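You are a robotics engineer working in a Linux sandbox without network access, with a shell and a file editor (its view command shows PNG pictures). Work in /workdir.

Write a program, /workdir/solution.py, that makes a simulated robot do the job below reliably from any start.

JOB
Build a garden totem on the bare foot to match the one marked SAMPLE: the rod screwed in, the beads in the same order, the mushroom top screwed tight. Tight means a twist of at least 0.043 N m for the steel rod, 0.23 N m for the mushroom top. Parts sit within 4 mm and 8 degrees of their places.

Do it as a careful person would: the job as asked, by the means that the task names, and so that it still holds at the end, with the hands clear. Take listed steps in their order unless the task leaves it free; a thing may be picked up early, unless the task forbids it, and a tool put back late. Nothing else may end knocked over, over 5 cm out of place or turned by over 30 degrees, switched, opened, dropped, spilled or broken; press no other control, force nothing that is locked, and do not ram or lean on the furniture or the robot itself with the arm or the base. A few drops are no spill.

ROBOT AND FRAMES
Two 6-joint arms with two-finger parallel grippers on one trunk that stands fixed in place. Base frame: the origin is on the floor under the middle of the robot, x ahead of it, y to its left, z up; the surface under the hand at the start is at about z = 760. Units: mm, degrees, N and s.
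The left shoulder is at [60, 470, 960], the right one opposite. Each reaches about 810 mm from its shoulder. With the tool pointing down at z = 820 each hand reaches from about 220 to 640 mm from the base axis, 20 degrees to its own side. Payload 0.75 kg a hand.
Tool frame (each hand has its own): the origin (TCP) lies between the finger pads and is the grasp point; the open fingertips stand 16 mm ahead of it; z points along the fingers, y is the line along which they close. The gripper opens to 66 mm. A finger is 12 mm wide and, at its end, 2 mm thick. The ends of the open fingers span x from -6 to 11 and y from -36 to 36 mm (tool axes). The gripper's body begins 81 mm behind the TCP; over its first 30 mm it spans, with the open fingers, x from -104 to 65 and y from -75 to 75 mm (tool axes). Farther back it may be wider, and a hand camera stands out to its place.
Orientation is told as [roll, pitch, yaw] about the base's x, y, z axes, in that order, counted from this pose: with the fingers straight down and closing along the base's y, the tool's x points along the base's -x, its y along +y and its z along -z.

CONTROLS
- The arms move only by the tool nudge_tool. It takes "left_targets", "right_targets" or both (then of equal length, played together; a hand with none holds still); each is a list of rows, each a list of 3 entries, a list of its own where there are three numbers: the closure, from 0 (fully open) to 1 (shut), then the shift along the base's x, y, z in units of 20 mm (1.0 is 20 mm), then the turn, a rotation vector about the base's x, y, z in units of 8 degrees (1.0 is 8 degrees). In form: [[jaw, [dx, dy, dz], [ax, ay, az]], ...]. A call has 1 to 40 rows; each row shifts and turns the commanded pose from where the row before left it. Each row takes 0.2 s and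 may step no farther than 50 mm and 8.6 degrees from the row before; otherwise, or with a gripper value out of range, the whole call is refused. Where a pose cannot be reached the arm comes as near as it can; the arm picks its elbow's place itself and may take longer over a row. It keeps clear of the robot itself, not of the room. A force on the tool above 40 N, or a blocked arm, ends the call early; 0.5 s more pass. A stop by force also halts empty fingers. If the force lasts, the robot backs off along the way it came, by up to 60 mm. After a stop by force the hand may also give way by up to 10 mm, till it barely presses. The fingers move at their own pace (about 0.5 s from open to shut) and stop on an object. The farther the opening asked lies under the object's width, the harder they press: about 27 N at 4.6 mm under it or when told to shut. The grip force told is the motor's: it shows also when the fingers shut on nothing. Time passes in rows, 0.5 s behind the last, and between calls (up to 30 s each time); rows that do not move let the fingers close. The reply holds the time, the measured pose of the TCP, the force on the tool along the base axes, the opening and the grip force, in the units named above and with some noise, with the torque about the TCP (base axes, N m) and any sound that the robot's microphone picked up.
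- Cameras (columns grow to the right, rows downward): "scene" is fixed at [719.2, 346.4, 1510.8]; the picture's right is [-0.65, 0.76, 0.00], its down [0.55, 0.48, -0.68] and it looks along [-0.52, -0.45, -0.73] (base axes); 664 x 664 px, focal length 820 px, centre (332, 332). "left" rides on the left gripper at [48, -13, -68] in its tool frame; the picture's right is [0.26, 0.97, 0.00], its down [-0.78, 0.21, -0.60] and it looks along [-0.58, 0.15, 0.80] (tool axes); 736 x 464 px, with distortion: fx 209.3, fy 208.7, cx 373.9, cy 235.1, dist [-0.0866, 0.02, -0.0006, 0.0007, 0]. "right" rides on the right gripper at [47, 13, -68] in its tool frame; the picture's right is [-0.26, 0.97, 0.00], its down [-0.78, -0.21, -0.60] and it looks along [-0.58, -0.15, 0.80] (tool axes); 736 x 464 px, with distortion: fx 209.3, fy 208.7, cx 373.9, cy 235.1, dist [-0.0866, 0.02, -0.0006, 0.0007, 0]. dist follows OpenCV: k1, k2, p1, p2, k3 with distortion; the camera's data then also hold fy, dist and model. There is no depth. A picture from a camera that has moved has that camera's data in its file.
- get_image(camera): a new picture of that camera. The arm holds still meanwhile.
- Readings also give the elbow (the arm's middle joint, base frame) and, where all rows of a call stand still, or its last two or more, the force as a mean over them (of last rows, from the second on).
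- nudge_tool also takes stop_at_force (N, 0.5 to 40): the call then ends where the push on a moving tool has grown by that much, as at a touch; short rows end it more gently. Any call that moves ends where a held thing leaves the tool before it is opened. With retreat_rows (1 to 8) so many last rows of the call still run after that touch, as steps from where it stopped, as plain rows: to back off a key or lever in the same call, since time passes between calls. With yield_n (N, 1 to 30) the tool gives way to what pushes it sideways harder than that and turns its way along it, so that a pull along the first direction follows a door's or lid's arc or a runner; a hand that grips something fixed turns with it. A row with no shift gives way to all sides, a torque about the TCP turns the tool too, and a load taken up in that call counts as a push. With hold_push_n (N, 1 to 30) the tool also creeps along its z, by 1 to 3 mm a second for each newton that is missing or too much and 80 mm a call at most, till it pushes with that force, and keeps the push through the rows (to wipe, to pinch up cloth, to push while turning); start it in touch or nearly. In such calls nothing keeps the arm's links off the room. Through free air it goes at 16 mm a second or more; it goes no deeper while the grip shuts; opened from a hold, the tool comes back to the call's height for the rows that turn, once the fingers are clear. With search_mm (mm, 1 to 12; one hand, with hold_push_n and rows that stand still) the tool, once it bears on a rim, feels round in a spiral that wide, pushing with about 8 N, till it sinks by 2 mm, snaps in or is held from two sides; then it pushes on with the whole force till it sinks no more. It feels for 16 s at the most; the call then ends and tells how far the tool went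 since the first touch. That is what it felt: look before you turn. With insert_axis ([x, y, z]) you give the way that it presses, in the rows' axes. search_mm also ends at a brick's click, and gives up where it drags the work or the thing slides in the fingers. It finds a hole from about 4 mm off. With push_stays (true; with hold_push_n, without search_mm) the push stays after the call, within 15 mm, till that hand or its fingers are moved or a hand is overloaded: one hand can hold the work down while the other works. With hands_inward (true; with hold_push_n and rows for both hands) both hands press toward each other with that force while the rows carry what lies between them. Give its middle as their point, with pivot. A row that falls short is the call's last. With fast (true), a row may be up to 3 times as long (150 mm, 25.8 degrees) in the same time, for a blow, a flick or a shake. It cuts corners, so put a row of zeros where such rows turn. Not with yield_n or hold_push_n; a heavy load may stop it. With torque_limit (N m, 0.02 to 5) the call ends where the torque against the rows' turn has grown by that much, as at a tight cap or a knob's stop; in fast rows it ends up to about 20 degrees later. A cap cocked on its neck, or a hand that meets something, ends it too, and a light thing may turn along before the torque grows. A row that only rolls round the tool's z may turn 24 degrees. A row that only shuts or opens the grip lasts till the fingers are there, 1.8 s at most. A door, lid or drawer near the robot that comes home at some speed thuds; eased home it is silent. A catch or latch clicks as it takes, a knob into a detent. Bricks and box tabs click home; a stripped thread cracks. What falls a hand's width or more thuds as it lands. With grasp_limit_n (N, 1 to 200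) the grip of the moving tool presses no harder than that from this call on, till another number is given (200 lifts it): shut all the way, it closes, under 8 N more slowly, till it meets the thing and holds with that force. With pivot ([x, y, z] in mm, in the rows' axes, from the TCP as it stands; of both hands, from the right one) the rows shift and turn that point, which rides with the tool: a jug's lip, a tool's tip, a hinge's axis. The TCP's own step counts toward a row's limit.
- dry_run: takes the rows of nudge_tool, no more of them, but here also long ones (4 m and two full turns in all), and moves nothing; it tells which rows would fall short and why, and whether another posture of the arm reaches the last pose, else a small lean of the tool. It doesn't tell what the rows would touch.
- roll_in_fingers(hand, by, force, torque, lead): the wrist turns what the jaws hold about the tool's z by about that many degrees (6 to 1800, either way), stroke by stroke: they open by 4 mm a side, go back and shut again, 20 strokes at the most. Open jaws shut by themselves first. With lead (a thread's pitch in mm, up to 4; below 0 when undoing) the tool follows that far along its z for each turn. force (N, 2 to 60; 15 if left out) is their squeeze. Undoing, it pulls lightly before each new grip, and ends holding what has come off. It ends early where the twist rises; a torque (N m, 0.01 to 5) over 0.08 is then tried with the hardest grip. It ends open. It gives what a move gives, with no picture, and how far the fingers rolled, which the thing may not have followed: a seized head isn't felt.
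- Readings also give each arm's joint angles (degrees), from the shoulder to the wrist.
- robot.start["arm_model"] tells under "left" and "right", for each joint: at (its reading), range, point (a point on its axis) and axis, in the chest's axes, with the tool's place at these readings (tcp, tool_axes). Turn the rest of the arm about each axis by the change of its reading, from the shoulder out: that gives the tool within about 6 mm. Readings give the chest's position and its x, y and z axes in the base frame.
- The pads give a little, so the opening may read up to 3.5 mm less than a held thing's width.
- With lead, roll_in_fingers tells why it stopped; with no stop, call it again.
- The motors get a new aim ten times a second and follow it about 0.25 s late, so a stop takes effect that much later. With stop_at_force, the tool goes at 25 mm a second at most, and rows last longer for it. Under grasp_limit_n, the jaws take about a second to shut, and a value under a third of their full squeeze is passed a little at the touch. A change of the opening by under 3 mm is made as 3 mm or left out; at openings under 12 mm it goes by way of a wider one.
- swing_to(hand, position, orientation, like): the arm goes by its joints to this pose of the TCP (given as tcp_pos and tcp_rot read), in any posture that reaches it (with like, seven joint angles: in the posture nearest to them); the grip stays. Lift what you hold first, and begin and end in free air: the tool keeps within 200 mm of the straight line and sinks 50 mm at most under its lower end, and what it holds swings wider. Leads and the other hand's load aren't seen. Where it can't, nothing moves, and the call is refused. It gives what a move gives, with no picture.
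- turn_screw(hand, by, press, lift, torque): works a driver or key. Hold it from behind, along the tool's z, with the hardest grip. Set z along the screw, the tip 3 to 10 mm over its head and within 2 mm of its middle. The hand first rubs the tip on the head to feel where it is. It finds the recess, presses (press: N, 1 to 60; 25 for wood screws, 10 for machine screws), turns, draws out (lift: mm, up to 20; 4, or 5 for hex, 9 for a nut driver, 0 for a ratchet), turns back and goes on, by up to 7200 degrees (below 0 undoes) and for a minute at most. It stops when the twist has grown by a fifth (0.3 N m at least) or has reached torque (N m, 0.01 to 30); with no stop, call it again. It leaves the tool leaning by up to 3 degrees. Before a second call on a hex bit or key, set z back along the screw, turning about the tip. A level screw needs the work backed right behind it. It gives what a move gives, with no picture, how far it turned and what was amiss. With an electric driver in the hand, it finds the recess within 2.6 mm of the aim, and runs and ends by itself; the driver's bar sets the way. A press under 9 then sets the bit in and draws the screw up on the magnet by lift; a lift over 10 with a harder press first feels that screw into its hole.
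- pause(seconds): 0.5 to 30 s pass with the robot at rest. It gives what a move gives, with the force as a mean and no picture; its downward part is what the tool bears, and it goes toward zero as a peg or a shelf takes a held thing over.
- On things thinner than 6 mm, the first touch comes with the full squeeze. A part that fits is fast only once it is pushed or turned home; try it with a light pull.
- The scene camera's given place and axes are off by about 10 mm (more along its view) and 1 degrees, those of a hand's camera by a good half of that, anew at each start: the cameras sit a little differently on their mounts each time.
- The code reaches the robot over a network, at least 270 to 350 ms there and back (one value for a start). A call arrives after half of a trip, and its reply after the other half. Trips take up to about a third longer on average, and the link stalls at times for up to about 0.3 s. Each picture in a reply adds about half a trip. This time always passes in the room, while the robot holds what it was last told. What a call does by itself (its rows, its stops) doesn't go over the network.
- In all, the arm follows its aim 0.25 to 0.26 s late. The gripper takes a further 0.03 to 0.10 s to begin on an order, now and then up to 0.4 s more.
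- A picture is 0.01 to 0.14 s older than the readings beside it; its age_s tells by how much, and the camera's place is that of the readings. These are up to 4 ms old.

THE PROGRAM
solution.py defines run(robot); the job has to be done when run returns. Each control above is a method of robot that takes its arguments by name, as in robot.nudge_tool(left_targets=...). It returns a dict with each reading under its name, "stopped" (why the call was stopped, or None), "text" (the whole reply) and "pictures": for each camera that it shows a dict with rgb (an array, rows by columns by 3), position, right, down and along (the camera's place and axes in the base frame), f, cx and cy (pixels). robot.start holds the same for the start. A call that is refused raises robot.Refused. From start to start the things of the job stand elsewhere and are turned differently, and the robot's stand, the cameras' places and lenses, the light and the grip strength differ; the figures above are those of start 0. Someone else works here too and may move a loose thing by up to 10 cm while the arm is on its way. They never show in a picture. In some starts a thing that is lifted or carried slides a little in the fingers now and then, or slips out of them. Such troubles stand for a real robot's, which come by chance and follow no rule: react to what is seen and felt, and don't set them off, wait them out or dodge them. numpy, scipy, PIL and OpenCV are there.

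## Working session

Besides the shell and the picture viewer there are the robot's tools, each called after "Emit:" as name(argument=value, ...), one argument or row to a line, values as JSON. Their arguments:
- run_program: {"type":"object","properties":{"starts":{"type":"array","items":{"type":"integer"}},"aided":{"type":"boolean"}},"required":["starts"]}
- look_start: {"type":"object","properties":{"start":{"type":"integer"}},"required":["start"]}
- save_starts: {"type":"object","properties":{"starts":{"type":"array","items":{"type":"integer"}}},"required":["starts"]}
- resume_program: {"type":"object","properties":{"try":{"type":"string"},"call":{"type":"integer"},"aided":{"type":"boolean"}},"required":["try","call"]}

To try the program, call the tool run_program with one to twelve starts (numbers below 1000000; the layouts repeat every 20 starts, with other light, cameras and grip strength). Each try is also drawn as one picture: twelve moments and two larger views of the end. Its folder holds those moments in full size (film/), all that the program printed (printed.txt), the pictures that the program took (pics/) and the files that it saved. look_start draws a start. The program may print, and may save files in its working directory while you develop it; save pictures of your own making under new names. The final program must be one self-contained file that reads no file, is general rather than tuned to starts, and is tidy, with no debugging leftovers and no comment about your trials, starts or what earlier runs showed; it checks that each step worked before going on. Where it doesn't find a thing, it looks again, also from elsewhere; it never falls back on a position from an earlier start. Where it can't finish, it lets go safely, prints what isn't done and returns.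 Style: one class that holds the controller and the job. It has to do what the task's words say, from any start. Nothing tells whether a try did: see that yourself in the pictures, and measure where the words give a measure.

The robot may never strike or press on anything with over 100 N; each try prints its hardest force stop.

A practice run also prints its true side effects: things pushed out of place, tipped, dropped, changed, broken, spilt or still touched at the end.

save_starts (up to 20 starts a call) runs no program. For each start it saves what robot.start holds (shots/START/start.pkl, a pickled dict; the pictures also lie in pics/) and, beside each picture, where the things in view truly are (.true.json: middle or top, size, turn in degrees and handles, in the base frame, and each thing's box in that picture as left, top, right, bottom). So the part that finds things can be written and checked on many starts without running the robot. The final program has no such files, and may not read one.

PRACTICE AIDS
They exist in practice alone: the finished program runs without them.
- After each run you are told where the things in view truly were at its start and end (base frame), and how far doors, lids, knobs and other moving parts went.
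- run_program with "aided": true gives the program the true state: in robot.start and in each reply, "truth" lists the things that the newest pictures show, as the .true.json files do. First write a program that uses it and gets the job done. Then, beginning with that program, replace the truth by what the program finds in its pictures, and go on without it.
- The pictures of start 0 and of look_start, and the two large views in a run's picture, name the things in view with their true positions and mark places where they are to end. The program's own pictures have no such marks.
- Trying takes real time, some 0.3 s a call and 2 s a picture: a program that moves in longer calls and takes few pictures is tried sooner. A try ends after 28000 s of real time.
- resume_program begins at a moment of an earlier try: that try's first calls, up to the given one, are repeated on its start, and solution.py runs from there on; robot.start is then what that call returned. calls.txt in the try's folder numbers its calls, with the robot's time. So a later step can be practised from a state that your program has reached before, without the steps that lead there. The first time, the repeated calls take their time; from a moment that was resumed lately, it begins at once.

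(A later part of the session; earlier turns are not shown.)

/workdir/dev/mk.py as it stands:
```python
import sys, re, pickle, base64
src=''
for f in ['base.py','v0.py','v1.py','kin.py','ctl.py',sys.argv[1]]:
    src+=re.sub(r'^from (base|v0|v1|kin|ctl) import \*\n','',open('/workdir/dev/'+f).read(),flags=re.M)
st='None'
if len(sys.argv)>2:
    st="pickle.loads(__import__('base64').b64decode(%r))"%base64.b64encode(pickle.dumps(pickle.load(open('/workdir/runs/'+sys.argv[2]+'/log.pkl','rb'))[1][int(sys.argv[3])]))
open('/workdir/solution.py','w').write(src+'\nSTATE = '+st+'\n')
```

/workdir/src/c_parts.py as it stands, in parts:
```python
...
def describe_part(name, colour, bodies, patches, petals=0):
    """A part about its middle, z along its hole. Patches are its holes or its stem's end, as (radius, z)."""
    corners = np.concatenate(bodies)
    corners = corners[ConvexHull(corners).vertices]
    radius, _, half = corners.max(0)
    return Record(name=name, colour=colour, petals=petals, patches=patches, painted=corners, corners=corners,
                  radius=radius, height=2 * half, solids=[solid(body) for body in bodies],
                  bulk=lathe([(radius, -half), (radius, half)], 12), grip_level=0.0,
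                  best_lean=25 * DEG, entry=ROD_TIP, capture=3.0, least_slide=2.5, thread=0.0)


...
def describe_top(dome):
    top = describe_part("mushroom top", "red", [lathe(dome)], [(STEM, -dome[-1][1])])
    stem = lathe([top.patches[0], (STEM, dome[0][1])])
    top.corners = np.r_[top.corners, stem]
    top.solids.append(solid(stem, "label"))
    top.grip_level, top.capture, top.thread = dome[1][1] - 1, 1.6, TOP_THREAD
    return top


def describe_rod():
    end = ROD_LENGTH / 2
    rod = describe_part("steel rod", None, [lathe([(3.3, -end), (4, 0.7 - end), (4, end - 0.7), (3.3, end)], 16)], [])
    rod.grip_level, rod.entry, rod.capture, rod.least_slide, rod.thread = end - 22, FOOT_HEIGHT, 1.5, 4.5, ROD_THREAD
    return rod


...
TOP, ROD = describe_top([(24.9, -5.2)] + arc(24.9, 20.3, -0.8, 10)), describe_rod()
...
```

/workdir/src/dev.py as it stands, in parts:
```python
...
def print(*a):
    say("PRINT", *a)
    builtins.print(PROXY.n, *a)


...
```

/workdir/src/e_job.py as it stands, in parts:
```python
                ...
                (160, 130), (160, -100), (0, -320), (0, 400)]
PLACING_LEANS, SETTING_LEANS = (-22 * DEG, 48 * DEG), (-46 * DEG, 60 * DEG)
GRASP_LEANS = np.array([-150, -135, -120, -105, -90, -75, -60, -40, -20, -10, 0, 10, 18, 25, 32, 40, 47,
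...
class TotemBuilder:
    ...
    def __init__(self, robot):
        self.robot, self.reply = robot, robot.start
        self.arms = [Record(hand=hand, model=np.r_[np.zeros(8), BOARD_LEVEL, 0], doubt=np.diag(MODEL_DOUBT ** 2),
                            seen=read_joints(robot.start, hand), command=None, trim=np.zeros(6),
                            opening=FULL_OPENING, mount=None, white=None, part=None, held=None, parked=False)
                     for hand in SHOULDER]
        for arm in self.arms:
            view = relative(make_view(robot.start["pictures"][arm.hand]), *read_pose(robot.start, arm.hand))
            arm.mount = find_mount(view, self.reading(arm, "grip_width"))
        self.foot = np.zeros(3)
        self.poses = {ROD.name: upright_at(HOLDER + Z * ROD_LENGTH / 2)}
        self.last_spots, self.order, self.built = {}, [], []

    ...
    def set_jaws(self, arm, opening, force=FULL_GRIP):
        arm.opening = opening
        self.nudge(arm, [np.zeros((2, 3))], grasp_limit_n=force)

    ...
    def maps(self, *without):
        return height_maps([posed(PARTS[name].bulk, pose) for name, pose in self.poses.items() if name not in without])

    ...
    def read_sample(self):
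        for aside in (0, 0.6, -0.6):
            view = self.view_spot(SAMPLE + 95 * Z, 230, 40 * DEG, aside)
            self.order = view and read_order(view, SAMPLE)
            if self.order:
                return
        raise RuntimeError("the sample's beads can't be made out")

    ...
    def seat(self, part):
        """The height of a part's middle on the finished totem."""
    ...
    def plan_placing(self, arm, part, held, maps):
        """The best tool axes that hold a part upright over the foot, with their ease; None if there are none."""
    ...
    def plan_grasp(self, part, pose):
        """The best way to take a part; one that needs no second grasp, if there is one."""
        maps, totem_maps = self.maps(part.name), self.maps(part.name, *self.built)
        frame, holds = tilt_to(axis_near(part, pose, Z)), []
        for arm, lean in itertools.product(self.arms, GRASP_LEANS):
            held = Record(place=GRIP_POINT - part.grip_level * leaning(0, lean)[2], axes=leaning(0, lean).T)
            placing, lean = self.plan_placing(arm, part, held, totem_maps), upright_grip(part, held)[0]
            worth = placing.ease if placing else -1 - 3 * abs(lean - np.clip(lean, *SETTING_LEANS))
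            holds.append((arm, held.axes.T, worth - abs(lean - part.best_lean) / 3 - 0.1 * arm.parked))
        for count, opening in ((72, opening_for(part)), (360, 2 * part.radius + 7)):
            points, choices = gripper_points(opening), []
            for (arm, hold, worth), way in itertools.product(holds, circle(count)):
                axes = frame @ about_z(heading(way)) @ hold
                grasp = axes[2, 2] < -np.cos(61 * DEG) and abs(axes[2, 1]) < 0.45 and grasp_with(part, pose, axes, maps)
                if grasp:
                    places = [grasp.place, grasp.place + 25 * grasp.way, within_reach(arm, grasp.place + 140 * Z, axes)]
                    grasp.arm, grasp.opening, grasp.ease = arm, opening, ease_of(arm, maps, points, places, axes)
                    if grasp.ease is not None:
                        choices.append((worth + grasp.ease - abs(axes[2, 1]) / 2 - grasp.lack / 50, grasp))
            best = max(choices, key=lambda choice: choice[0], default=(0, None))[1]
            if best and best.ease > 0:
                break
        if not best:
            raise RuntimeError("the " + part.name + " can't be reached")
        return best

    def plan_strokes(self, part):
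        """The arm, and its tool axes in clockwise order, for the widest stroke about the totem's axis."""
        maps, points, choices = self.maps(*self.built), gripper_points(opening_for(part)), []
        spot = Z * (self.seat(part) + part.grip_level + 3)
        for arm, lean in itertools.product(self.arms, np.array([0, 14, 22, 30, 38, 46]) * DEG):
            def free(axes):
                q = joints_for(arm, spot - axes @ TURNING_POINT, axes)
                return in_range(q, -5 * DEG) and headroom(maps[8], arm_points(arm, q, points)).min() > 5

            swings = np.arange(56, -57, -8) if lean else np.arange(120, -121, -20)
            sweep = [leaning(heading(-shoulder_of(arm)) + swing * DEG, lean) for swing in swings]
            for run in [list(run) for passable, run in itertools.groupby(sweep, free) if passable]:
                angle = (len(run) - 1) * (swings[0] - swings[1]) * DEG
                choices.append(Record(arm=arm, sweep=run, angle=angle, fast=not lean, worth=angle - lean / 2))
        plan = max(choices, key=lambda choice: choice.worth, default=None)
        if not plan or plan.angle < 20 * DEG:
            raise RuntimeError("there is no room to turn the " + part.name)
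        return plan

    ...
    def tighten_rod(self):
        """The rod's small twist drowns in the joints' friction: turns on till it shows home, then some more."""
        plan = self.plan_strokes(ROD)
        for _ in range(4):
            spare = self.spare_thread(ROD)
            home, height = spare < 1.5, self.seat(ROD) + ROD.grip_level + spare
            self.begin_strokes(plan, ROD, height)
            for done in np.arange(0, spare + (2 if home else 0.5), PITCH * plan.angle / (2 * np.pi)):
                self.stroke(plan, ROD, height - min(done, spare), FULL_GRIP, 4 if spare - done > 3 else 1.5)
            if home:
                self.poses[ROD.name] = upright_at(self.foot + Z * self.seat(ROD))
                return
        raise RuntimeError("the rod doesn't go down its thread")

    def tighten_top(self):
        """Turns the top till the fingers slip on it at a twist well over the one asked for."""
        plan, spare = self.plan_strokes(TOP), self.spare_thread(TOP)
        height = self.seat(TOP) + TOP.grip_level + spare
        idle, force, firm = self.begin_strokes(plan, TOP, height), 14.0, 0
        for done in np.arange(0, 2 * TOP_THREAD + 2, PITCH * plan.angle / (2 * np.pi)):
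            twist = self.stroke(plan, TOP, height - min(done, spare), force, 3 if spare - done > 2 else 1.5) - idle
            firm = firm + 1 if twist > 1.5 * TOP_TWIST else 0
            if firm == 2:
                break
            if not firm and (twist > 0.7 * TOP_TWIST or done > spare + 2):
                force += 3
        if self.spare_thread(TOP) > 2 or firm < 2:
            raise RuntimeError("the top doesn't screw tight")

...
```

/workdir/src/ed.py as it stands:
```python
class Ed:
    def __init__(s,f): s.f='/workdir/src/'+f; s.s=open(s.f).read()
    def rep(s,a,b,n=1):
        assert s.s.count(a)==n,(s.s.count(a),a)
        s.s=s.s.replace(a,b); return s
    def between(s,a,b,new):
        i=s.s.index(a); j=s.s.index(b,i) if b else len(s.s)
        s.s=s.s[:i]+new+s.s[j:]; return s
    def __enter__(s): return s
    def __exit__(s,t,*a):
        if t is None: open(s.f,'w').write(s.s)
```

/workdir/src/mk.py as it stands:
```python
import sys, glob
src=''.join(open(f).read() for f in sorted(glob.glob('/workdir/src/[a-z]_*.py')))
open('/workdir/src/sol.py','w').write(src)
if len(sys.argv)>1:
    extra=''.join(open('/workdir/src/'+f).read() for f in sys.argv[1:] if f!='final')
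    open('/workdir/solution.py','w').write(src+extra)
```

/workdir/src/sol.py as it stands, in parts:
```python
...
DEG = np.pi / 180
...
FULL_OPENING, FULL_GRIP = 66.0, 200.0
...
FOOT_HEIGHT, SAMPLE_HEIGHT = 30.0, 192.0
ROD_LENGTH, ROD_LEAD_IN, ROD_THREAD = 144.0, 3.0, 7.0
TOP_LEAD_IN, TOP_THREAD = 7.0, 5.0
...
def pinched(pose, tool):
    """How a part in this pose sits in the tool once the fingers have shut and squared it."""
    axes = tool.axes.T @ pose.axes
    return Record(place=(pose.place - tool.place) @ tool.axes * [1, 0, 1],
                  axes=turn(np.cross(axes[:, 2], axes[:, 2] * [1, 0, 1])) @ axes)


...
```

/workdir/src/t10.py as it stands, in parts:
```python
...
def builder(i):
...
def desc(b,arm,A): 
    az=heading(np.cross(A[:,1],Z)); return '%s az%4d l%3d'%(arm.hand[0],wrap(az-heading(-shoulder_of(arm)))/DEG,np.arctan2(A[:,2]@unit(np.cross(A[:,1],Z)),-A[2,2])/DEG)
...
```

View /workdir/pics/g2.png

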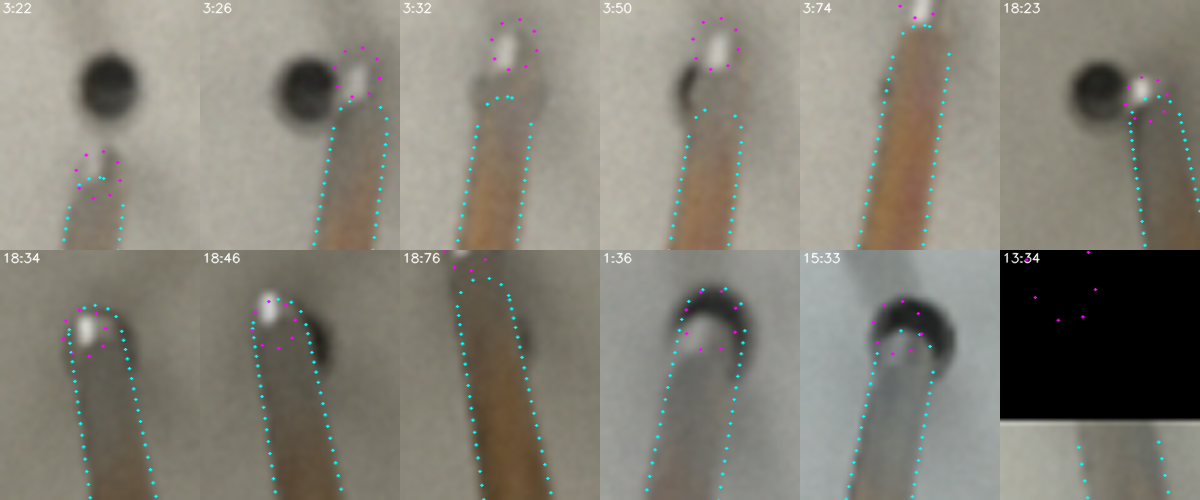

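```bash
cd /workdir/src; cat > p2.py <<'E'
from ed import Ed
with Ed('c_parts.py') as e:
    e.rep("grip_level=0.0,\n","grip_level=0.0, turning_level=0.0,\n")
    e.rep("best_lean=25 * DEG, entry","least_lean=-np.pi, entry")
    e.rep("    top.grip_level, top.capture, top.thread = dome[1][1] - 1, 1.6, TOP_THREAD","    top.grip_level = top.turning_level = dome[1][1] - 1\n    top.capture, top.thread = 1.6, TOP_THREAD")
    e.rep("    rod.grip_level, rod.entry, rod.capture, rod.least_slide, rod.thread = end - 22, FOOT_HEIGHT, 1.5, 4.5, ROD_THREAD",
          "    rod.grip_level, rod.turning_level, rod.least_lean = 48 - end, end - 22, 24 * DEG\n    rod.entry, rod.capture, rod.least_slide, rod.thread = FOOT_HEIGHT, 1.5, 4.5, ROD_THREAD")
with Ed('e_job.py') as e:
    e.rep("            holds.append((arm, held.axes.T, worth - abs(lean - part.best_lean) / 3 - 0.1 * arm.parked))",
          "            if lean > part.least_lean:\n                holds.append((arm, held.axes.T, worth - abs(lean - BEST_LEAN) / 3 - 0.1 * arm.parked))")
    e.rep("PLACING_LEANS, SETTING_LEANS = (-22 * DEG, 48 * DEG), (-46 * DEG, 60 * DEG)","BEST_LEAN, PLACING_LEANS, SETTING_LEANS = 25 * DEG, (-22 * DEG, 48 * DEG), (-46 * DEG, 60 * DEG)")
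    e.rep("spot = Z * (self.seat(part) + part.grip_level + 3)","spot = Z * (self.seat(part) + part.turning_level + 3)")
    e.rep("self.seat(ROD) + ROD.grip_level + spare","self.seat(ROD) + ROD.turning_level + spare")
    e.rep("self.seat(TOP) + TOP.grip_level + spare","self.seat(TOP) + TOP.turning_level + spare")
    e.rep("spare + (2 if home else 0.5)","spare + (2.5 if home else 1)")
    e.rep('''        for aside in (0, 0.6, -0.6):
            spare = self.height''','''        for arm in self.arms:
            if arm.opening < FULL_OPENING:
                self.set_jaws(arm, FULL_OPENING)
        for aside in (0, 0.6, -0.6):
            spare = self.height''')
E
python3 p2.py; python3 mk.py; cat > t19.py <<'E'
from t10 import *
for lv in (48,75):
  ROD.grip_level=lv-72; out=[]
  for i in range(20):
    b=builder(i); part=ROD
    try:
        g=b.plan_grasp(part,b.poses[part.name]); g.held=pinched(g.pose,g); del b.poses[part.name]
        pl=b.plan_placing(g.arm,part,g.held,b.maps(*b.built))
        out.append('%d: %.1f %s>%s'%(i,g.ease,desc(b,g.arm,g.axes),'%.1f'%pl.ease if pl else 'NONE'))
    except RuntimeError as e: out.append('%d: %s'%(i,e))
  print(' | '.join(out))
E
python3 t19.py
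```

```text
0: 0.8 r az -39 l 25>1.0 | 1: 1.0 l az  -8 l 25>1.0 | 2: 1.0 l az  -5 l 25>1.0 | 3: 1.0 l az  -5 l 25>1.0 | 4: 0.8 r az -38 l 25>1.0 | 5: 0.8 r az -38 l 25>1.0 | 6: 0.7 r az -45 l 25>0.8 | 7: 1.0 l az  -7 l 40>0.8 | 8: 0.8 r az -39 l 25>1.0 | 9: 1.0 l az  -7 l 40>0.8 | 10: 0.8 r az -39 l 25>1.0 | 11: 0.9 r az -35 l 25>1.0 | 12: 1.0 l az  -8 l 25>1.0 | 13: 1.0 r az  -9 l 40>1.0 | 14: 1.0 l az  -7 l 40>0.8 | 15: 1.0 l az  -5 l 25>1.0 | 16: 1.0 l az  -7 l 40>0.8 | 17: 1.0 l az  -4 l 32>1.0 | 18: 0.8 r az -39 l 25>1.0 | 19: 1.0 r az  -9 l 40>1.0
0: 0.8 r az -39 l 25>1.0 | 1: 1.0 l az  -8 l 25>1.0 | 2: 1.0 l az  -5 l 25>1.0 | 3: 1.0 l az  -5 l 25>1.0 | 4: 0.8 r az -38 l 25>1.0 | 5: 0.8 r az -38 l 25>1.0 | 6: 0.8 r az -40 l 25>1.0 | 7: 1.0 l az  -7 l 40>0.9 | 8: 0.8 r az -39 l 25>1.0 | 9: 1.0 l az  -7 l 40>0.9 | 10: 0.8 r az -39 l 25>1.0 | 11: 0.8 r az -30 l 32>1.0 | 12: 1.0 l az  -8 l 25>1.0 | 13: 0.9 r az  -9 l 40>1.0 | 14: 1.0 l az  -7 l 40>0.9 | 15: 1.0 l az  -5 l 25>1.0 | 16: 1.0 l az  -7 l 40>0.9 | 17: 1.0 l az  -4 l 32>1.0 | 18: 0.8 r az -39 l 25>1.0 | 19: 0.9 r az  -9 l 40>1.0
```

```bash
cd /workdir/src && wc -l *.py && cat e_job.py
```

```text
   210 a_head.py
   332 b_cam.py
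   282 c_parts.py
   146 d_room.py
   157 dev.py
   669 e_job.py
    11 ed.py
     6 mk.py
    29 p1.py
    21 p2.py
  1639 sol.py
     4 t0.py
    13 t1.py
    35 t10.py
    13 t11.py
    18 t12.py
    11 t13.py
    10 t14.py
    14 t15.py
    13 t16.py
    13 t17.py
     9 t18.py
    11 t19.py
     4 t2.py
    23 t3.py
     6 t4.py
    21 t5.py
    13 t6.py
    18 t7.py
    24 t8.py
    11 t9.py
    75 u.py
  3861 total
# The controller and the job

MODEL_DOUBT = np.r_[np.array([1, 0.7, 0.7, 2, 1.5, 3.5]) * DEG, 25, 25, 1.5, 6 * DEG]
MODEL_DRIFT = np.r_[np.array([0.15, 0.15, 0.2, 0.6, 0.4, 0.6]) * DEG, 0.3, 0.3, 0, 0.05 * DEG]
MOUNT_DOUBT, FOOT_PLAY = np.repeat([0.3, 0.002], 3), np.array([0.7, 0.7, 0.02])
PARKING = {"left": np.array([280.0, 470, 1100]), "right": np.array([280.0, -470, 1100])}
SEARCH_SPOTS = [(-60, 130), (-60, -130), (40, 0), (-140, 0), (40, 260), (-120, 280), (60, -130), (-120, -280),
                (160, 130), (160, -100), (0, -320), (0, 400)]
BEST_LEAN, PLACING_LEANS, SETTING_LEANS = 25 * DEG, (-22 * DEG, 48 * DEG), (-46 * DEG, 60 * DEG)
GRASP_LEANS = np.array([-150, -135, -120, -105, -90, -75, -60, -40, -20, -10, 0, 10, 18, 25, 32, 40, 47,
                        60, 75, 90, 105, 120, 135, 150, 165, 180]) * DEG
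PROBES = np.r_[np.zeros((2, 3)), circle(6)[[0, 3, 1, 4, 2, 5]]]
SEEN, CLEARLY_SEEN, BOARD_SEEN = 0.2, 0.42, 0.33


class TotemBuilder:
    """Steers both arms by what their cameras see of the board, and builds the totem with them."""

    def __init__(self, robot):
        self.robot, self.reply = robot, robot.start
        self.arms = [Record(hand=hand, model=np.r_[np.zeros(8), BOARD_LEVEL, 0], doubt=np.diag(MODEL_DOUBT ** 2),
                            seen=read_joints(robot.start, hand), command=None, trim=np.zeros(6),
                            opening=FULL_OPENING, mount=None, white=None, part=None, held=None, parked=False)
                     for hand in SHOULDER]
        for arm in self.arms:
            view = relative(make_view(robot.start["pictures"][arm.hand]), *read_pose(robot.start, arm.hand))
            arm.mount = find_mount(view, self.reading(arm, "grip_width"))
        self.foot = np.zeros(3)
        self.poses = {ROD.name: upright_at(HOLDER + Z * ROD_LENGTH / 2)}
        self.last_spots, self.order, self.built = {}, [], []

    # Moving

    def joints(self, arm):
        return read_joints(self.reply, arm.hand)

    def tool(self, arm):
        return true_pose(arm.hand, arm.model, self.joints(arm))

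    def reading(self, arm, name):
        return np.array(self.reply[arm.hand + "_" + name], float)

    def anchor(self, arm):
        """Sets the arm's command to where the arm is, so that the command is known."""
        if arm.command is None:
            q = self.joints(arm)
            command = q + dead_band(q)[0]
            place, axes, _ = forward(arm.hand, command)
            angles = Rotation.from_matrix(axes @ DOWN).as_euler("xyz", degrees=True)
            self.reply = self.robot.swing_to(hand=arm.hand, position=place.tolist(), orientation=angles.tolist(),
                                             like=self.reading(arm, "joint angles").tolist())
            arm.command = command

    def nudge(self, arm, steps, **options):
        jaw = float(np.clip(1 - arm.opening / FULL_OPENING, 0, 1))
        rows = [[jaw, (shift / 20).tolist(), (vector / (8 * DEG)).tolist()] for shift, vector in steps]
        for first in range(0, len(rows), 40):
            self.reply = self.robot.nudge_tool(**{arm.hand + "_targets": rows[first:first + 40]}, **options)
            if self.reply["stopped"]:
                arm.command = None
                if arm.part or "left the tool" not in self.reply["stopped"]:
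                    raise RuntimeError(self.reply["stopped"])
                return

    def send(self, arm, commands, rests=1, fast=False):
        """Plays joint commands as rows of tool steps."""
        poses, steps = [forward(arm.hand, q) for q in [arm.command] + commands], []
        for (place, axes, _), (next_place, next_axes, _) in zip(poses, poses[1:]):
            shift, vector = next_place - place, turn_vector(next_axes @ axes.T)
            count = 1 + int(max(np.linalg.norm(shift) / 48, np.linalg.norm(vector) / ((25 if fast else 8.4) * DEG)))
            steps += [(shift / count, vector / count)] * count
        arm.command = commands[-1]
        self.nudge(arm, steps + [np.zeros((2, 3))] * rests, fast=fast)

    def steer(self, arm, route, free=True, **options):
        """Leads the joints along a route, allowing for their sag and friction; a free move refines that."""
        self.anchor(arm)
        q = self.joints(arm)
        middle, half = dead_band(q)
        side, run, commands = np.clip((arm.command - q - middle) / half, -1, 1), np.zeros(6), []
        for step in np.diff([q] + route, axis=0):
            q = q + step
            side, run = np.clip(side + step / (0.04 * DEG), -1, 1), np.where(step * run >= 0, run + step, step)
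            middle, half = dead_band(q)
            commands.append(q + middle + side * (half + arm.trim))
        self.send(arm, commands, **options)
        if free and arm.command is not None:
            if np.linalg.norm(forward(arm.hand, q)[0] - self.reading(arm, "tcp_pos")) > 12:
                arm.command = None
                raise RuntimeError("the " + arm.hand + " arm doesn't get where it should")
            short = (q - self.joints(arm)) * (np.abs(run) > DEG)
            short /= max(1, np.abs(short).max() / (0.4 * DEG))
            arm.command = arm.command - 0.45 * short
            arm.trim = np.clip(arm.trim + 0.12 * short * np.sign(run), -0.2 * DEG, 0.3 * DEG)

    def slide(self, arm, place, axes, step=25.0, free=True):
        self.steer(arm, line_between(arm, self.tool(arm), place, axes, step), free)

    def travel(self, arm, place, axes):
        """Goes to a pose over everything on the table, with the other arm out of the way."""
        for other in self.arms:
            if other is not arm:
                self.park(other)
        arm.parked = False
        self.steer(arm, route_between(arm, self.maps(), self.load_points(arm), self.tool(arm), place, axes))

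    def park(self, arm):
        if not arm.parked:
            goal = true_pose(arm.hand, arm.model, inverse(arm.hand, PARKING[arm.hand], DOWN))
            self.steer(arm, route_between(arm, self.maps(), self.load_points(arm), self.tool(arm), **vars(goal)))
            arm.parked = True

    def settle(self, arm, place, axes, point=GRIP_POINT, leeway=0.8, tries=5):
        """Takes out what a move has left over at a point of the tool, with as few joints as will do."""
        scale = 1 / np.array([leeway, leeway, 2, 1.2 * DEG, 1.2 * DEG, 2 * DEG])
        last_way, last_q = np.zeros(6), self.joints(arm)
        for _ in range(tries):
            self.anchor(arm)
            q, tool = self.joints(arm), self.tool(arm)
            miss = scale * np.r_[place + axes @ point - posed(point, tool), turn_vector(axes @ tool.axes.T)]
            if np.linalg.norm(miss) < 1.2:
                return
            shifts, turns = about_z(-arm.model[9]) @ forward(arm.hand, q + arm.model[:6])[2].reshape(2, 3, 6)
            step = fewest_joints(np.r_[shifts + np.cross(turns.T, axes @ point).T, turns] * scale[:, None], miss)
            if not step.any():
                return
            way, (middle, half) = np.sign(step), dead_band(q)
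            command = np.where(way == 0, (arm.command + q + middle) / 2, q + step + middle + way * (half + arm.trim))
            stuck = (way != 0) & (way == last_way) & (np.abs(q - last_q) < 0.06 * DEG)
            last_way, last_q = way, q
            self.send(arm, [np.where(stuck, way * np.maximum(way * command, way * arm.command + JOINT_JERK), command)])

    def sink(self, arm, place, axes, depth):
        """Goes down from a pose in small steps; True if something stops it before that depth."""
        least = np.inf
        for down in np.linspace(0, depth, 2 + int(depth / 3))[1:]:
            self.slide(arm, place - Z * down, axes, free=False)
            push = self.reading(arm, "wrist_force")[2]
            least, short = min(least, push), self.tool(arm).place[2] - place[2] + down
            if short > 4.5 or (short > 2 and push > max(least, 3) + 4.5):
                return True
        return False

    def set_jaws(self, arm, opening, force=FULL_GRIP):
        arm.opening = opening
        self.nudge(arm, [np.zeros((2, 3))], grasp_limit_n=force)

    def grips(self, arm, part):
        return -7 < self.reading(arm, "grip_width") - 2 * part.radius < 2.5 and self.reading(arm, "grip_width") > 3.5

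    def maps(self, *without):
        return height_maps([posed(PARTS[name].bulk, pose) for name, pose in self.poses.items() if name not in without])

    def load_points(self, arm):
        points = gripper_points(self.reading(arm, "grip_width"))
        return np.r_[points, posed(arm.part.bulk, arm.held)] if arm.part else points

    # Looking

    def photograph(self, arm):
        return make_view(self.robot.get_image(camera=arm.hand)["pictures"][arm.hand])

    def carried(self, arm):
        """The corners of the fingers and of what they hold, in the board's frame."""
        bodies = list(finger_corners(self.reading(arm, "grip_width"), -45.0))
        bodies += [posed(arm.part.bulk, arm.held)] if arm.part else []
        return [posed(corners, self.tool(arm)) for corners in bodies]

    def align(self, arm, view, model, doubt, rough):
        """The arm's model, its doubt and the view as a fit of the board corrects them, with the fit's quality."""
        def seen_with(model):
            tool = true_pose(arm.hand, model, self.joints(arm))
            return placed(view, posed(arm.mount.eye, tool), tool.axes @ arm.mount.axes)

        expected, probes = seen_with(model), [seen_with(model + step) for step in np.eye(10) * 1e-4]
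        white = measure_white(expected)
        view.white = expected.white = arm.white if white is None else white
        if view.white is None:
            return Record(quality=0.0)
        effect = np.stack([np.r_[probe.eye - expected.eye, turn_vector(probe.axes @ expected.axes.T)] / 1e-4
                           for probe in probes], 1)
        view_doubt, prior = effect @ doubt @ effect.T + np.diag(MOUNT_DOUBT ** 2), np.diag(np.r_[[0] * 6, FOOT_PLAY ** 2])
        prior[:6, :6] = view_doubt
        hiding = self.carried(arm) + [posed(PARTS[name].bulk, pose) for name, pose in self.poses.items()]
        solids = BOARD + [solid(corners, edged=False) for corners in hiding]
        state, covariance, quality = fit_board(expected, solids, search_board(expected)[0] if rough else np.zeros(6), prior)
        gain = doubt @ effect.T @ np.linalg.inv(view_doubt)
        return Record(model=model + gain @ state[:6], doubt=doubt - gain @ (view_doubt - covariance[:6, :6]) @ gain.T,
                      view=shifted(expected, state), foot=state[6:] * FLAT, quality=quality)

    def lock_on(self, arm, view, boards):
        """Tries rough poses of the board on a view and adopts the best, if the board truly shows there."""
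        doubt = np.diag(MODEL_DOUBT ** 2)
        fits = [self.align(arm, view, np.r_[np.zeros(6), board], doubt, True) for board in boards]
        fit = max(fits, key=lambda fit: fit.quality)
        if fit.quality < BOARD_SEEN:
            return False
        fit = self.align(arm, view, fit.model, doubt, False)
        arm.model, arm.doubt, arm.white, arm.seen = fit.model, fit.doubt, fit.view.white, self.joints(arm)
        self.note_parts(fit.view)
        return True

    def look(self, arm):
        """Takes a picture, corrects the arm's model by it and notes where the loose parts lie."""
        view, q = self.photograph(arm), self.joints(arm)
        doubt = arm.doubt + np.diag(MODEL_DRIFT * min(1, 0.15 + 2 * np.abs(q - arm.seen).max())) ** 2
        fit = self.align(arm, view, arm.model, doubt, False)
        if fit.quality < BOARD_SEEN:
            other = self.align(arm, view, arm.model, doubt + np.diag(MODEL_DOUBT ** 2) / 4, True)
            fit = other if other.quality > max(BOARD_SEEN, fit.quality + 0.1) else fit
        arm.model, arm.doubt, arm.white, arm.seen, self.foot = fit.model, fit.doubt, fit.view.white, q, fit.foot
        fit.view.quality, fit.view.carried = fit.quality, self.carried(arm)
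        self.note_parts(fit.view, arm.part)
        return fit.view

    def note_parts(self, view, arm_part=None):
        sort_colours(view)
        view.found = {}
        for part in BEADS + [TOP]:
            if part.name not in self.built and part is not arm_part:
                pose = find_resting(view, part)
                if pose and pose.quality > CLEARLY_SEEN:
                    self.poses[part.name] = view.found[part.name] = pose

    def find_board(self):
        """Lets each arm's camera find the board, from one place after another."""
        lost, known = list(self.arms), []
        for out, aside, lean in ((400, 190, 10), (470, 190, 25), (330, 260, 0), (450, 330, 20)):
            for arm in lost:
                side = np.sign(SHOULDER[arm.hand][1])
                goal = inverse(arm.hand, np.array([out, side * aside, 1100]), leaning(-side * 30 * DEG, lean * DEG))
                self.steer(arm, list(np.linspace(self.joints(arm), goal, 10)[1:]))
            views = {arm.hand: self.photograph(arm) for arm in lost}
            for arm in lost * 2:
                view = views[arm.hand]
                if arm.white is None and self.lock_on(arm, view, known or guess_board_poses(view, 3)):
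                    known = [arm.model[6:]]
            lost = [arm for arm in lost if arm.white is None]
            if not lost:
                return
        raise RuntimeError("the board isn't found")

    def view_spot(self, spot, distance, lean, aside=0.0):
        """Looks at a spot from about this distance and lean, with the arm that does so best."""
        maps, choices = self.maps(), []
        for arm in self.arms:
            points = self.load_points(arm)
            for swing, more, farther in itertools.product(np.arange(-60, 61, 20) * DEG, (0, 0.2, 0.4), (0, 60, 130)):
                axes = leaning(heading(spot - shoulder_of(arm)) + aside + swing, lean + more)
                place = spot - axes @ (arm.mount.eye + (distance + farther) * unit(Z - 0.25 * X))
                ease = ease_of(arm, maps, points, [place, place - 30 * Z], axes)
                if ease is not None:
                    choices.append((ease - abs(swing) / 2 - more - farther / 200 - 0.3 * arm.parked, arm, place, axes))
        if not choices:
            return None
        _, arm, place, axes = max(choices, key=lambda choice: choice[0])
        self.travel(arm, place, axes)
        return self.look(arm)

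    def read_sample(self):
        for aside in (0, 0.6, -0.6):
            view = self.view_spot(SAMPLE + 95 * Z, 230, 40 * DEG, aside)
< truncated lines 297-409 >
...      for run in [list(run) for passable, run in itertools.groupby(sweep, free) if passable]:
                angle = (len(run) - 1) * (swings[0] - swings[1]) * DEG
                choices.append(Record(arm=arm, sweep=run, angle=angle, fast=not lean, worth=angle - lean / 2))
        plan = max(choices, key=lambda choice: choice.worth, default=None)
        if not plan or plan.angle < 20 * DEG:
            raise RuntimeError("there is no room to turn the " + part.name)
        return plan

    # Handling the parts

    def approach(self, part):
        """Brings the open fingers round a part, looking on the way; None if it doesn't lie as was thought."""
        pose = self.find(part)
        grasp = self.plan_grasp(part, pose)
        arm = grasp.arm
        self.set_jaws(arm, grasp.opening)
        if grasp.ease < 0.3:
            self.travel(arm, within_reach(arm, grasp.place + 140 * Z, grasp.axes), grasp.axes)
            self.look(arm)
            self.slide(arm, grasp.place + 65 * grasp.way, grasp.axes, 12)
        else:
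            self.travel(arm, within_reach(arm, grasp.place + 65 * grasp.way, grasp.axes), grasp.axes)
        for height in (25, 0, None):
            view = self.look(arm)
            seen = self.sight(view, part, pose, np.full(3, 0.5)) if part is ROD else view.found.get(part.name)
            if not seen and height != 25 and (part is ROD or colour_share(view, part, pose) > 0.8):
                seen = pose
            if not seen:
                self.forget(part)
                return None
            before, after = axis_near(part, pose, Z), axis_near(part, seen, axis_near(part, pose, Z))
            if np.linalg.norm(seen.place - pose.place) > (12 if height == 25 else 5) or tilt_between(before, after) > 0.2:
                return None
            pose, grasp = seen, grasp_with(part, seen, turn(np.cross(before, after)) @ grasp.axes, self.maps(part.name))
            if not grasp:
                return None
            if height is not None:
                self.slide(arm, grasp.place + height * grasp.way, grasp.axes, 12)
            if height != 25:
                self.settle(arm, grasp.place, grasp.axes, leeway=1.0)
        grasp.arm = arm
        return grasp

    def pick_up(self, part):
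        grasp = next(filter(None, (self.approach(part) for _ in range(6))), None)
        if not grasp:
            raise RuntimeError("the " + part.name + " doesn't keep still")
        arm = grasp.arm
        self.set_jaws(arm, 0)
        if not self.grips(arm, part):
            raise RuntimeError("the grasp missed the " + part.name)
        self.forget(part)
        arm.part, arm.held = part, pinched(grasp.pose, self.tool(arm))
        self.slide(arm, grasp.place + 40 * grasp.way, grasp.axes, 10, free=False)
        return arm

    def let_go(self, arm, clear_at):
        """Opens the fingers where they are and lifts them to this height."""
        part, tool = arm.part, self.tool(arm)
        self.poses[part.name] = Record(place=posed(arm.held.place, tool), axes=tool.axes @ arm.held.axes)
        arm.part = None
        self.set_jaws(arm, opening_for(part))
        self.slide(arm, tool.place * FLAT + Z * clear_at, tool.axes, 15)

    def plan_setting_down(self, arm):
        """The tool's pose that stands the held part, as upright as can be, on a free and handy spot of the board."""
        part, held, maps, choices = arm.part, arm.held, self.maps(), []
        wanted, points = upright_grip(part, held)[0], gripper_points(opening_for(part))
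        shoulder = min(map(shoulder_of, self.arms), key=np.linalg.norm)
        spots = [spot for spot in box(range(-110, 41, 30), range(-90, 211, 30), (0,))
                 if np.linalg.norm(spot) > 100 and headroom(maps[14], spot + circle(8) * 18).min() >= 0]
        leans = np.unique(np.clip(np.clip(wanted, *SETTING_LEANS) + np.array([-18, -8, 0, 8, 18]) * DEG, *SETTING_LEANS))
        for spot, swing, lean in itertools.product(spots, np.arange(-120, 121, 30) * DEG, leans):
            axes = leaning(heading(spot - shoulder_of(arm)) + swing, lean)
            place = spot - axes @ held.place * FLAT + Z * (1 - (posed(part.corners, held) @ axes[2]).min())
            ease = ease_of(arm, maps, points, [place, place + 40 * Z], axes)
            if ease is not None:
                far = max(np.linalg.norm(spot - shoulder) - 580, 0)
                choices.append((ease - 3 * abs(lean - wanted) - far / 100, place, axes))
        if not choices:
            raise RuntimeError("there is no room to put the " + part.name + " down")
        return max(choices, key=lambda choice: choice[0])[1:]

    def set_down(self, arm):
        part, (place, axes) = arm.part, self.plan_setting_down(arm)
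        self.travel(arm, place + 30 * Z, axes)
        self.look(arm)
        self.slide(arm, place + 6 * Z, axes, 12)
        self.sink(arm, place + 6 * Z, axes, 6)
        self.let_go(arm, place[2] + 70)
        self.forget(part)

    def bring_over_foot(self, part):
        """Takes a part and holds it upright a little over its way in; gives the arm and its tool axes."""
        arm = next((arm for arm in self.arms if arm.part is part), None)
        for _ in range(8):
            if not arm or not arm.part:
                arm = self.pick_up(part)
            held = arm.held
            plan = self.plan_placing(arm, part, held, self.maps(*self.built))
            if not plan:
                self.set_down(arm)
                continue
            self.travel(arm, self.place_over(arm, plan.axes, 20), plan.axes)
            self.check_hold(arm, self.look_at_foot(arm))
            if tilt_between(axis_near(part, arm.held, held.axes[:, 2]), held.axes[:, 2]) < 3 * DEG:
                return arm, plan.axes
        raise RuntimeError("the " + part.name + " can't be held upright")

    def place_over(self, arm, axes, gap):
        """The tool's place that holds the part's lower end this far over its way in."""
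        return self.foot + Z * (arm.part.entry + gap) - axes @ lower_end(arm.part, arm.held)

    def touch_down(self, arm, axes, offset, depth):
        """Lowers the part at this offset from the totem's axis; gives how far its end got into its way in."""
        end = lower_end(arm.part, arm.held)
        self.slide(arm, self.place_over(arm, axes, 4) + offset, axes, 8)
        self.look_at_foot(arm)
        place = self.place_over(arm, axes, 4) + offset
        self.settle(arm, place, axes, end, 0.5)
        self.sink(arm, place, axes, depth + 4)
        return arm.part.entry - posed(end, self.tool(arm))[2]

    def enter(self, part, depth, enough):
        """Feeds a part's lower end into the foot or onto the rod, feeling about if it doesn't go at once."""
        arm, axes = self.bring_over_foot(part)
        rim = self.touch_down(arm, axes, 9 * unit(axes[:, 1] * FLAT), depth) if part is ROD else 0.0
        for offset in PROBES * part.capture:
            if self.touch_down(arm, axes, offset, depth) > rim + enough:
                return arm, axes
        self.slide(arm, self.place_over(arm, axes, 20), axes, 8)
        raise RuntimeError("the " + part.name + " doesn't go in")

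    def height_on_totem(self, view, part):
        """How far over its seat a part shows on the totem; None if it doesn't show there."""
        middle = upright_at(self.foot + Z * (self.seat(part) + part.thread / 2))
        seen = view and self.sight(view, part, middle, np.array([0.7, 0.7, 4]))
        if not seen or (np.abs(seen.place - middle.place) > [4, 4, 10]).any():
            return None
        return seen.place[2] - self.seat(part)

    def confirm(self, view, part):
        if self.height_on_totem(view, part) is not None:
            self.poses[part.name] = upright_at(self.foot + Z * (self.seat(part) + part.thread))
            self.built.append(part.name)
        return part.name in self.built

    def add(self, part):
        """Stands the rod in the foot, threads a bead or sets the top on the rod, and sees that it is there."""
        if part.name in self.last_spots and not any(arm.part for arm in self.arms):
            if self.confirm(self.view_spot(Z * self.seat(part), 190, 25 * DEG), part):
                return
            if part.name in self.poses and np.linalg.norm(self.poses[part.name].place[:2]) < 15:
                self.forget(part)
        if part is ROD:
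            arm, axes = self.enter(part, ROD_LEAD_IN + 3, 1.8)
        elif part is TOP:
            arm, axes = self.enter(part, TOP_LEAD_IN + 3, 4.0)
        else:
            arm, axes = self.enter(part, 12, 8.0)
            height = release_height(part, arm.held, axes, self.seat(part))
            self.slide(arm, self.foot + Z * height - axes @ arm.held.place, axes, 8, free=False)
        self.let_go(arm, max(self.seat(part) + part.height / 2 + part.thread, ROD_TIP) + 35)
        if not self.confirm(self.look_at_foot(arm), part):
            raise RuntimeError("the " + part.name + " doesn't show on the totem")

    # Screwing

    def sweep(self, plan, orientations, height, free=True):
        """Swings the tool round the totem's axis; gives the twist read at the end."""
        route = [joints_for(plan.arm, self.foot + Z * height - axes @ TURNING_POINT, axes) for axes in orientations]
        self.steer(plan.arm, route, free, rests=2, fast=plan.fast)
        return self.reading(plan.arm, "wrist_torque")[2]

    def stroke(self, plan, part, height, force, push):
        """Grips at this height, turns clockwise, lets go and turns back; gives the twist that was read."""
        arm, axes = plan.arm, plan.sweep[0]
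        self.settle(arm, self.foot + Z * height - axes @ TURNING_POINT, axes, TURNING_POINT, 1.3, 3)
        self.set_jaws(arm, 0, force)
        if not self.grips(arm, part):
            raise RuntimeError("the fingers missed the " + part.name)
        twist = self.sweep(plan, plan.sweep[1:], height - push, free=False)
        self.set_jaws(arm, min(2 * part.radius + 13, FULL_OPENING))
        self.sweep(plan, plan.sweep[-2::-1], height)
        return twist

    def spare_thread(self, part):
        """Looks from the side how far a part still stands over its seat."""
        for arm in self.arms:
            if arm.opening < FULL_OPENING:
                self.set_jaws(arm, FULL_OPENING)
        for aside in (0, 0.6, -0.6):
            spare = self.height_on_totem(self.view_spot(Z * (ROD_TIP - 20), 150, 40 * DEG, aside), part)
            if spare is not None:
                return float(np.clip(spare, 0, part.thread))
        raise RuntimeError("the " + part.name + " doesn't show on the totem")

    def begin_strokes(self, plan, part, height):
        """Comes down round the part and makes a stroke with open fingers; gives the twist read by friction."""
        arm, middle = plan.arm, len(plan.sweep) // 2
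        axes = plan.sweep[middle]
        self.set_jaws(arm, opening_for(part))
        self.travel(arm, within_reach(arm, self.foot + Z * (height + 55) - axes @ TURNING_POINT, axes), axes)
        self.look_at_foot(arm)
        self.slide(arm, self.foot + Z * height - axes @ TURNING_POINT, axes, 12)
        self.sweep(plan, plan.sweep[middle::-1], height)
        self.look_at_foot(arm)
        idle = self.sweep(plan, plan.sweep[1:], height)
        self.look_at_foot(arm)
        self.sweep(plan, plan.sweep[-2::-1], height)
        return idle

    def tighten_rod(self):
        """The rod's small twist drowns in the joints' friction: turns on till it shows home, then some more."""
        plan = self.plan_strokes(ROD)
        for _ in range(4):
            spare = self.spare_thread(ROD)
            home, height = spare < 1.5, self.seat(ROD) + ROD.turning_level + spare
            self.begin_strokes(plan, ROD, height)
            for done in np.arange(0, spare + (2.5 if home else 1), PITCH * plan.angle / (2 * np.pi)):
                self.stroke(plan, ROD, height - min(done, spare), FULL_GRIP, 4 if spare - done > 3 else 1.5)
            if home:
                self.poses[ROD.name] = upright_at(self.foot + Z * self.seat(ROD))
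                return
        raise RuntimeError("the rod doesn't go down its thread")

    def tighten_top(self):
        """Turns the top till the fingers slip on it at a twist well over the one asked for."""
        plan, spare = self.plan_strokes(TOP), self.spare_thread(TOP)
        height = self.seat(TOP) + TOP.turning_level + spare
        idle, force, firm = self.begin_strokes(plan, TOP, height), 14.0, 0
        for done in np.arange(0, 2 * TOP_THREAD + 2, PITCH * plan.angle / (2 * np.pi)):
            twist = self.stroke(plan, TOP, height - min(done, spare), force, 3 if spare - done > 2 else 1.5) - idle
            firm = firm + 1 if twist > 1.5 * TOP_TWIST else 0
            if firm == 2:
                break
            if not firm and (twist > 0.7 * TOP_TWIST or done > spare + 2):
                force += 3
        if self.spare_thread(TOP) > 2 or firm < 2:
            raise RuntimeError("the top doesn't screw tight")

    # The job

    def recover(self):
        """After a trouble: notes what has left the fingers, frees empty ones and lifts the hand."""
        for arm in self.arms:
            if arm.parked:
                continue
            tool = self.tool(arm)
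            if arm.part and not self.grips(arm, arm.part):
                self.last_spots[arm.part.name], arm.part = tool.place, None
            if not arm.part:
                self.set_jaws(arm, FULL_OPENING)
            self.slide(arm, tool.place + Z * 30, tool.axes, 10)

    def attempt(self, step, *parts):
        """Does a step; after a trouble, makes things safe and begins it anew. False if it never works."""
        for earlier in range(6):
            try:
                if earlier:
                    self.recover()
                step(*parts)
                return True
            except (RuntimeError, self.robot.Refused) as trouble:
                print("Trouble:", trouble)
        return False

    def withdraw(self):
        for arm in self.arms:
            if arm.part:
                self.set_down(arm)
            if arm.white is not None:
                self.park(arm)

    def steps(self):
        yield "finding the board", self.find_board
        yield "reading the sample", self.read_sample
        yield "standing the rod in the foot", self.add, ROD
        yield "screwing the rod tight", self.tighten_rod
        for bead in self.order:
            yield "threading the " + bead.name, self.add, bead
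        yield "setting the top on the rod", self.add, TOP
        yield "screwing the top tight", self.tighten_top

    def build(self):
        steps = self.steps()
        for name, *step in steps:
            if not self.attempt(*step):
                print("Not done:", ", ".join([name] + [later[0] for later in steps]))
                self.attempt(self.recover)
        self.attempt(self.withdraw)


def run(robot):
    TotemBuilder(robot).build()
```

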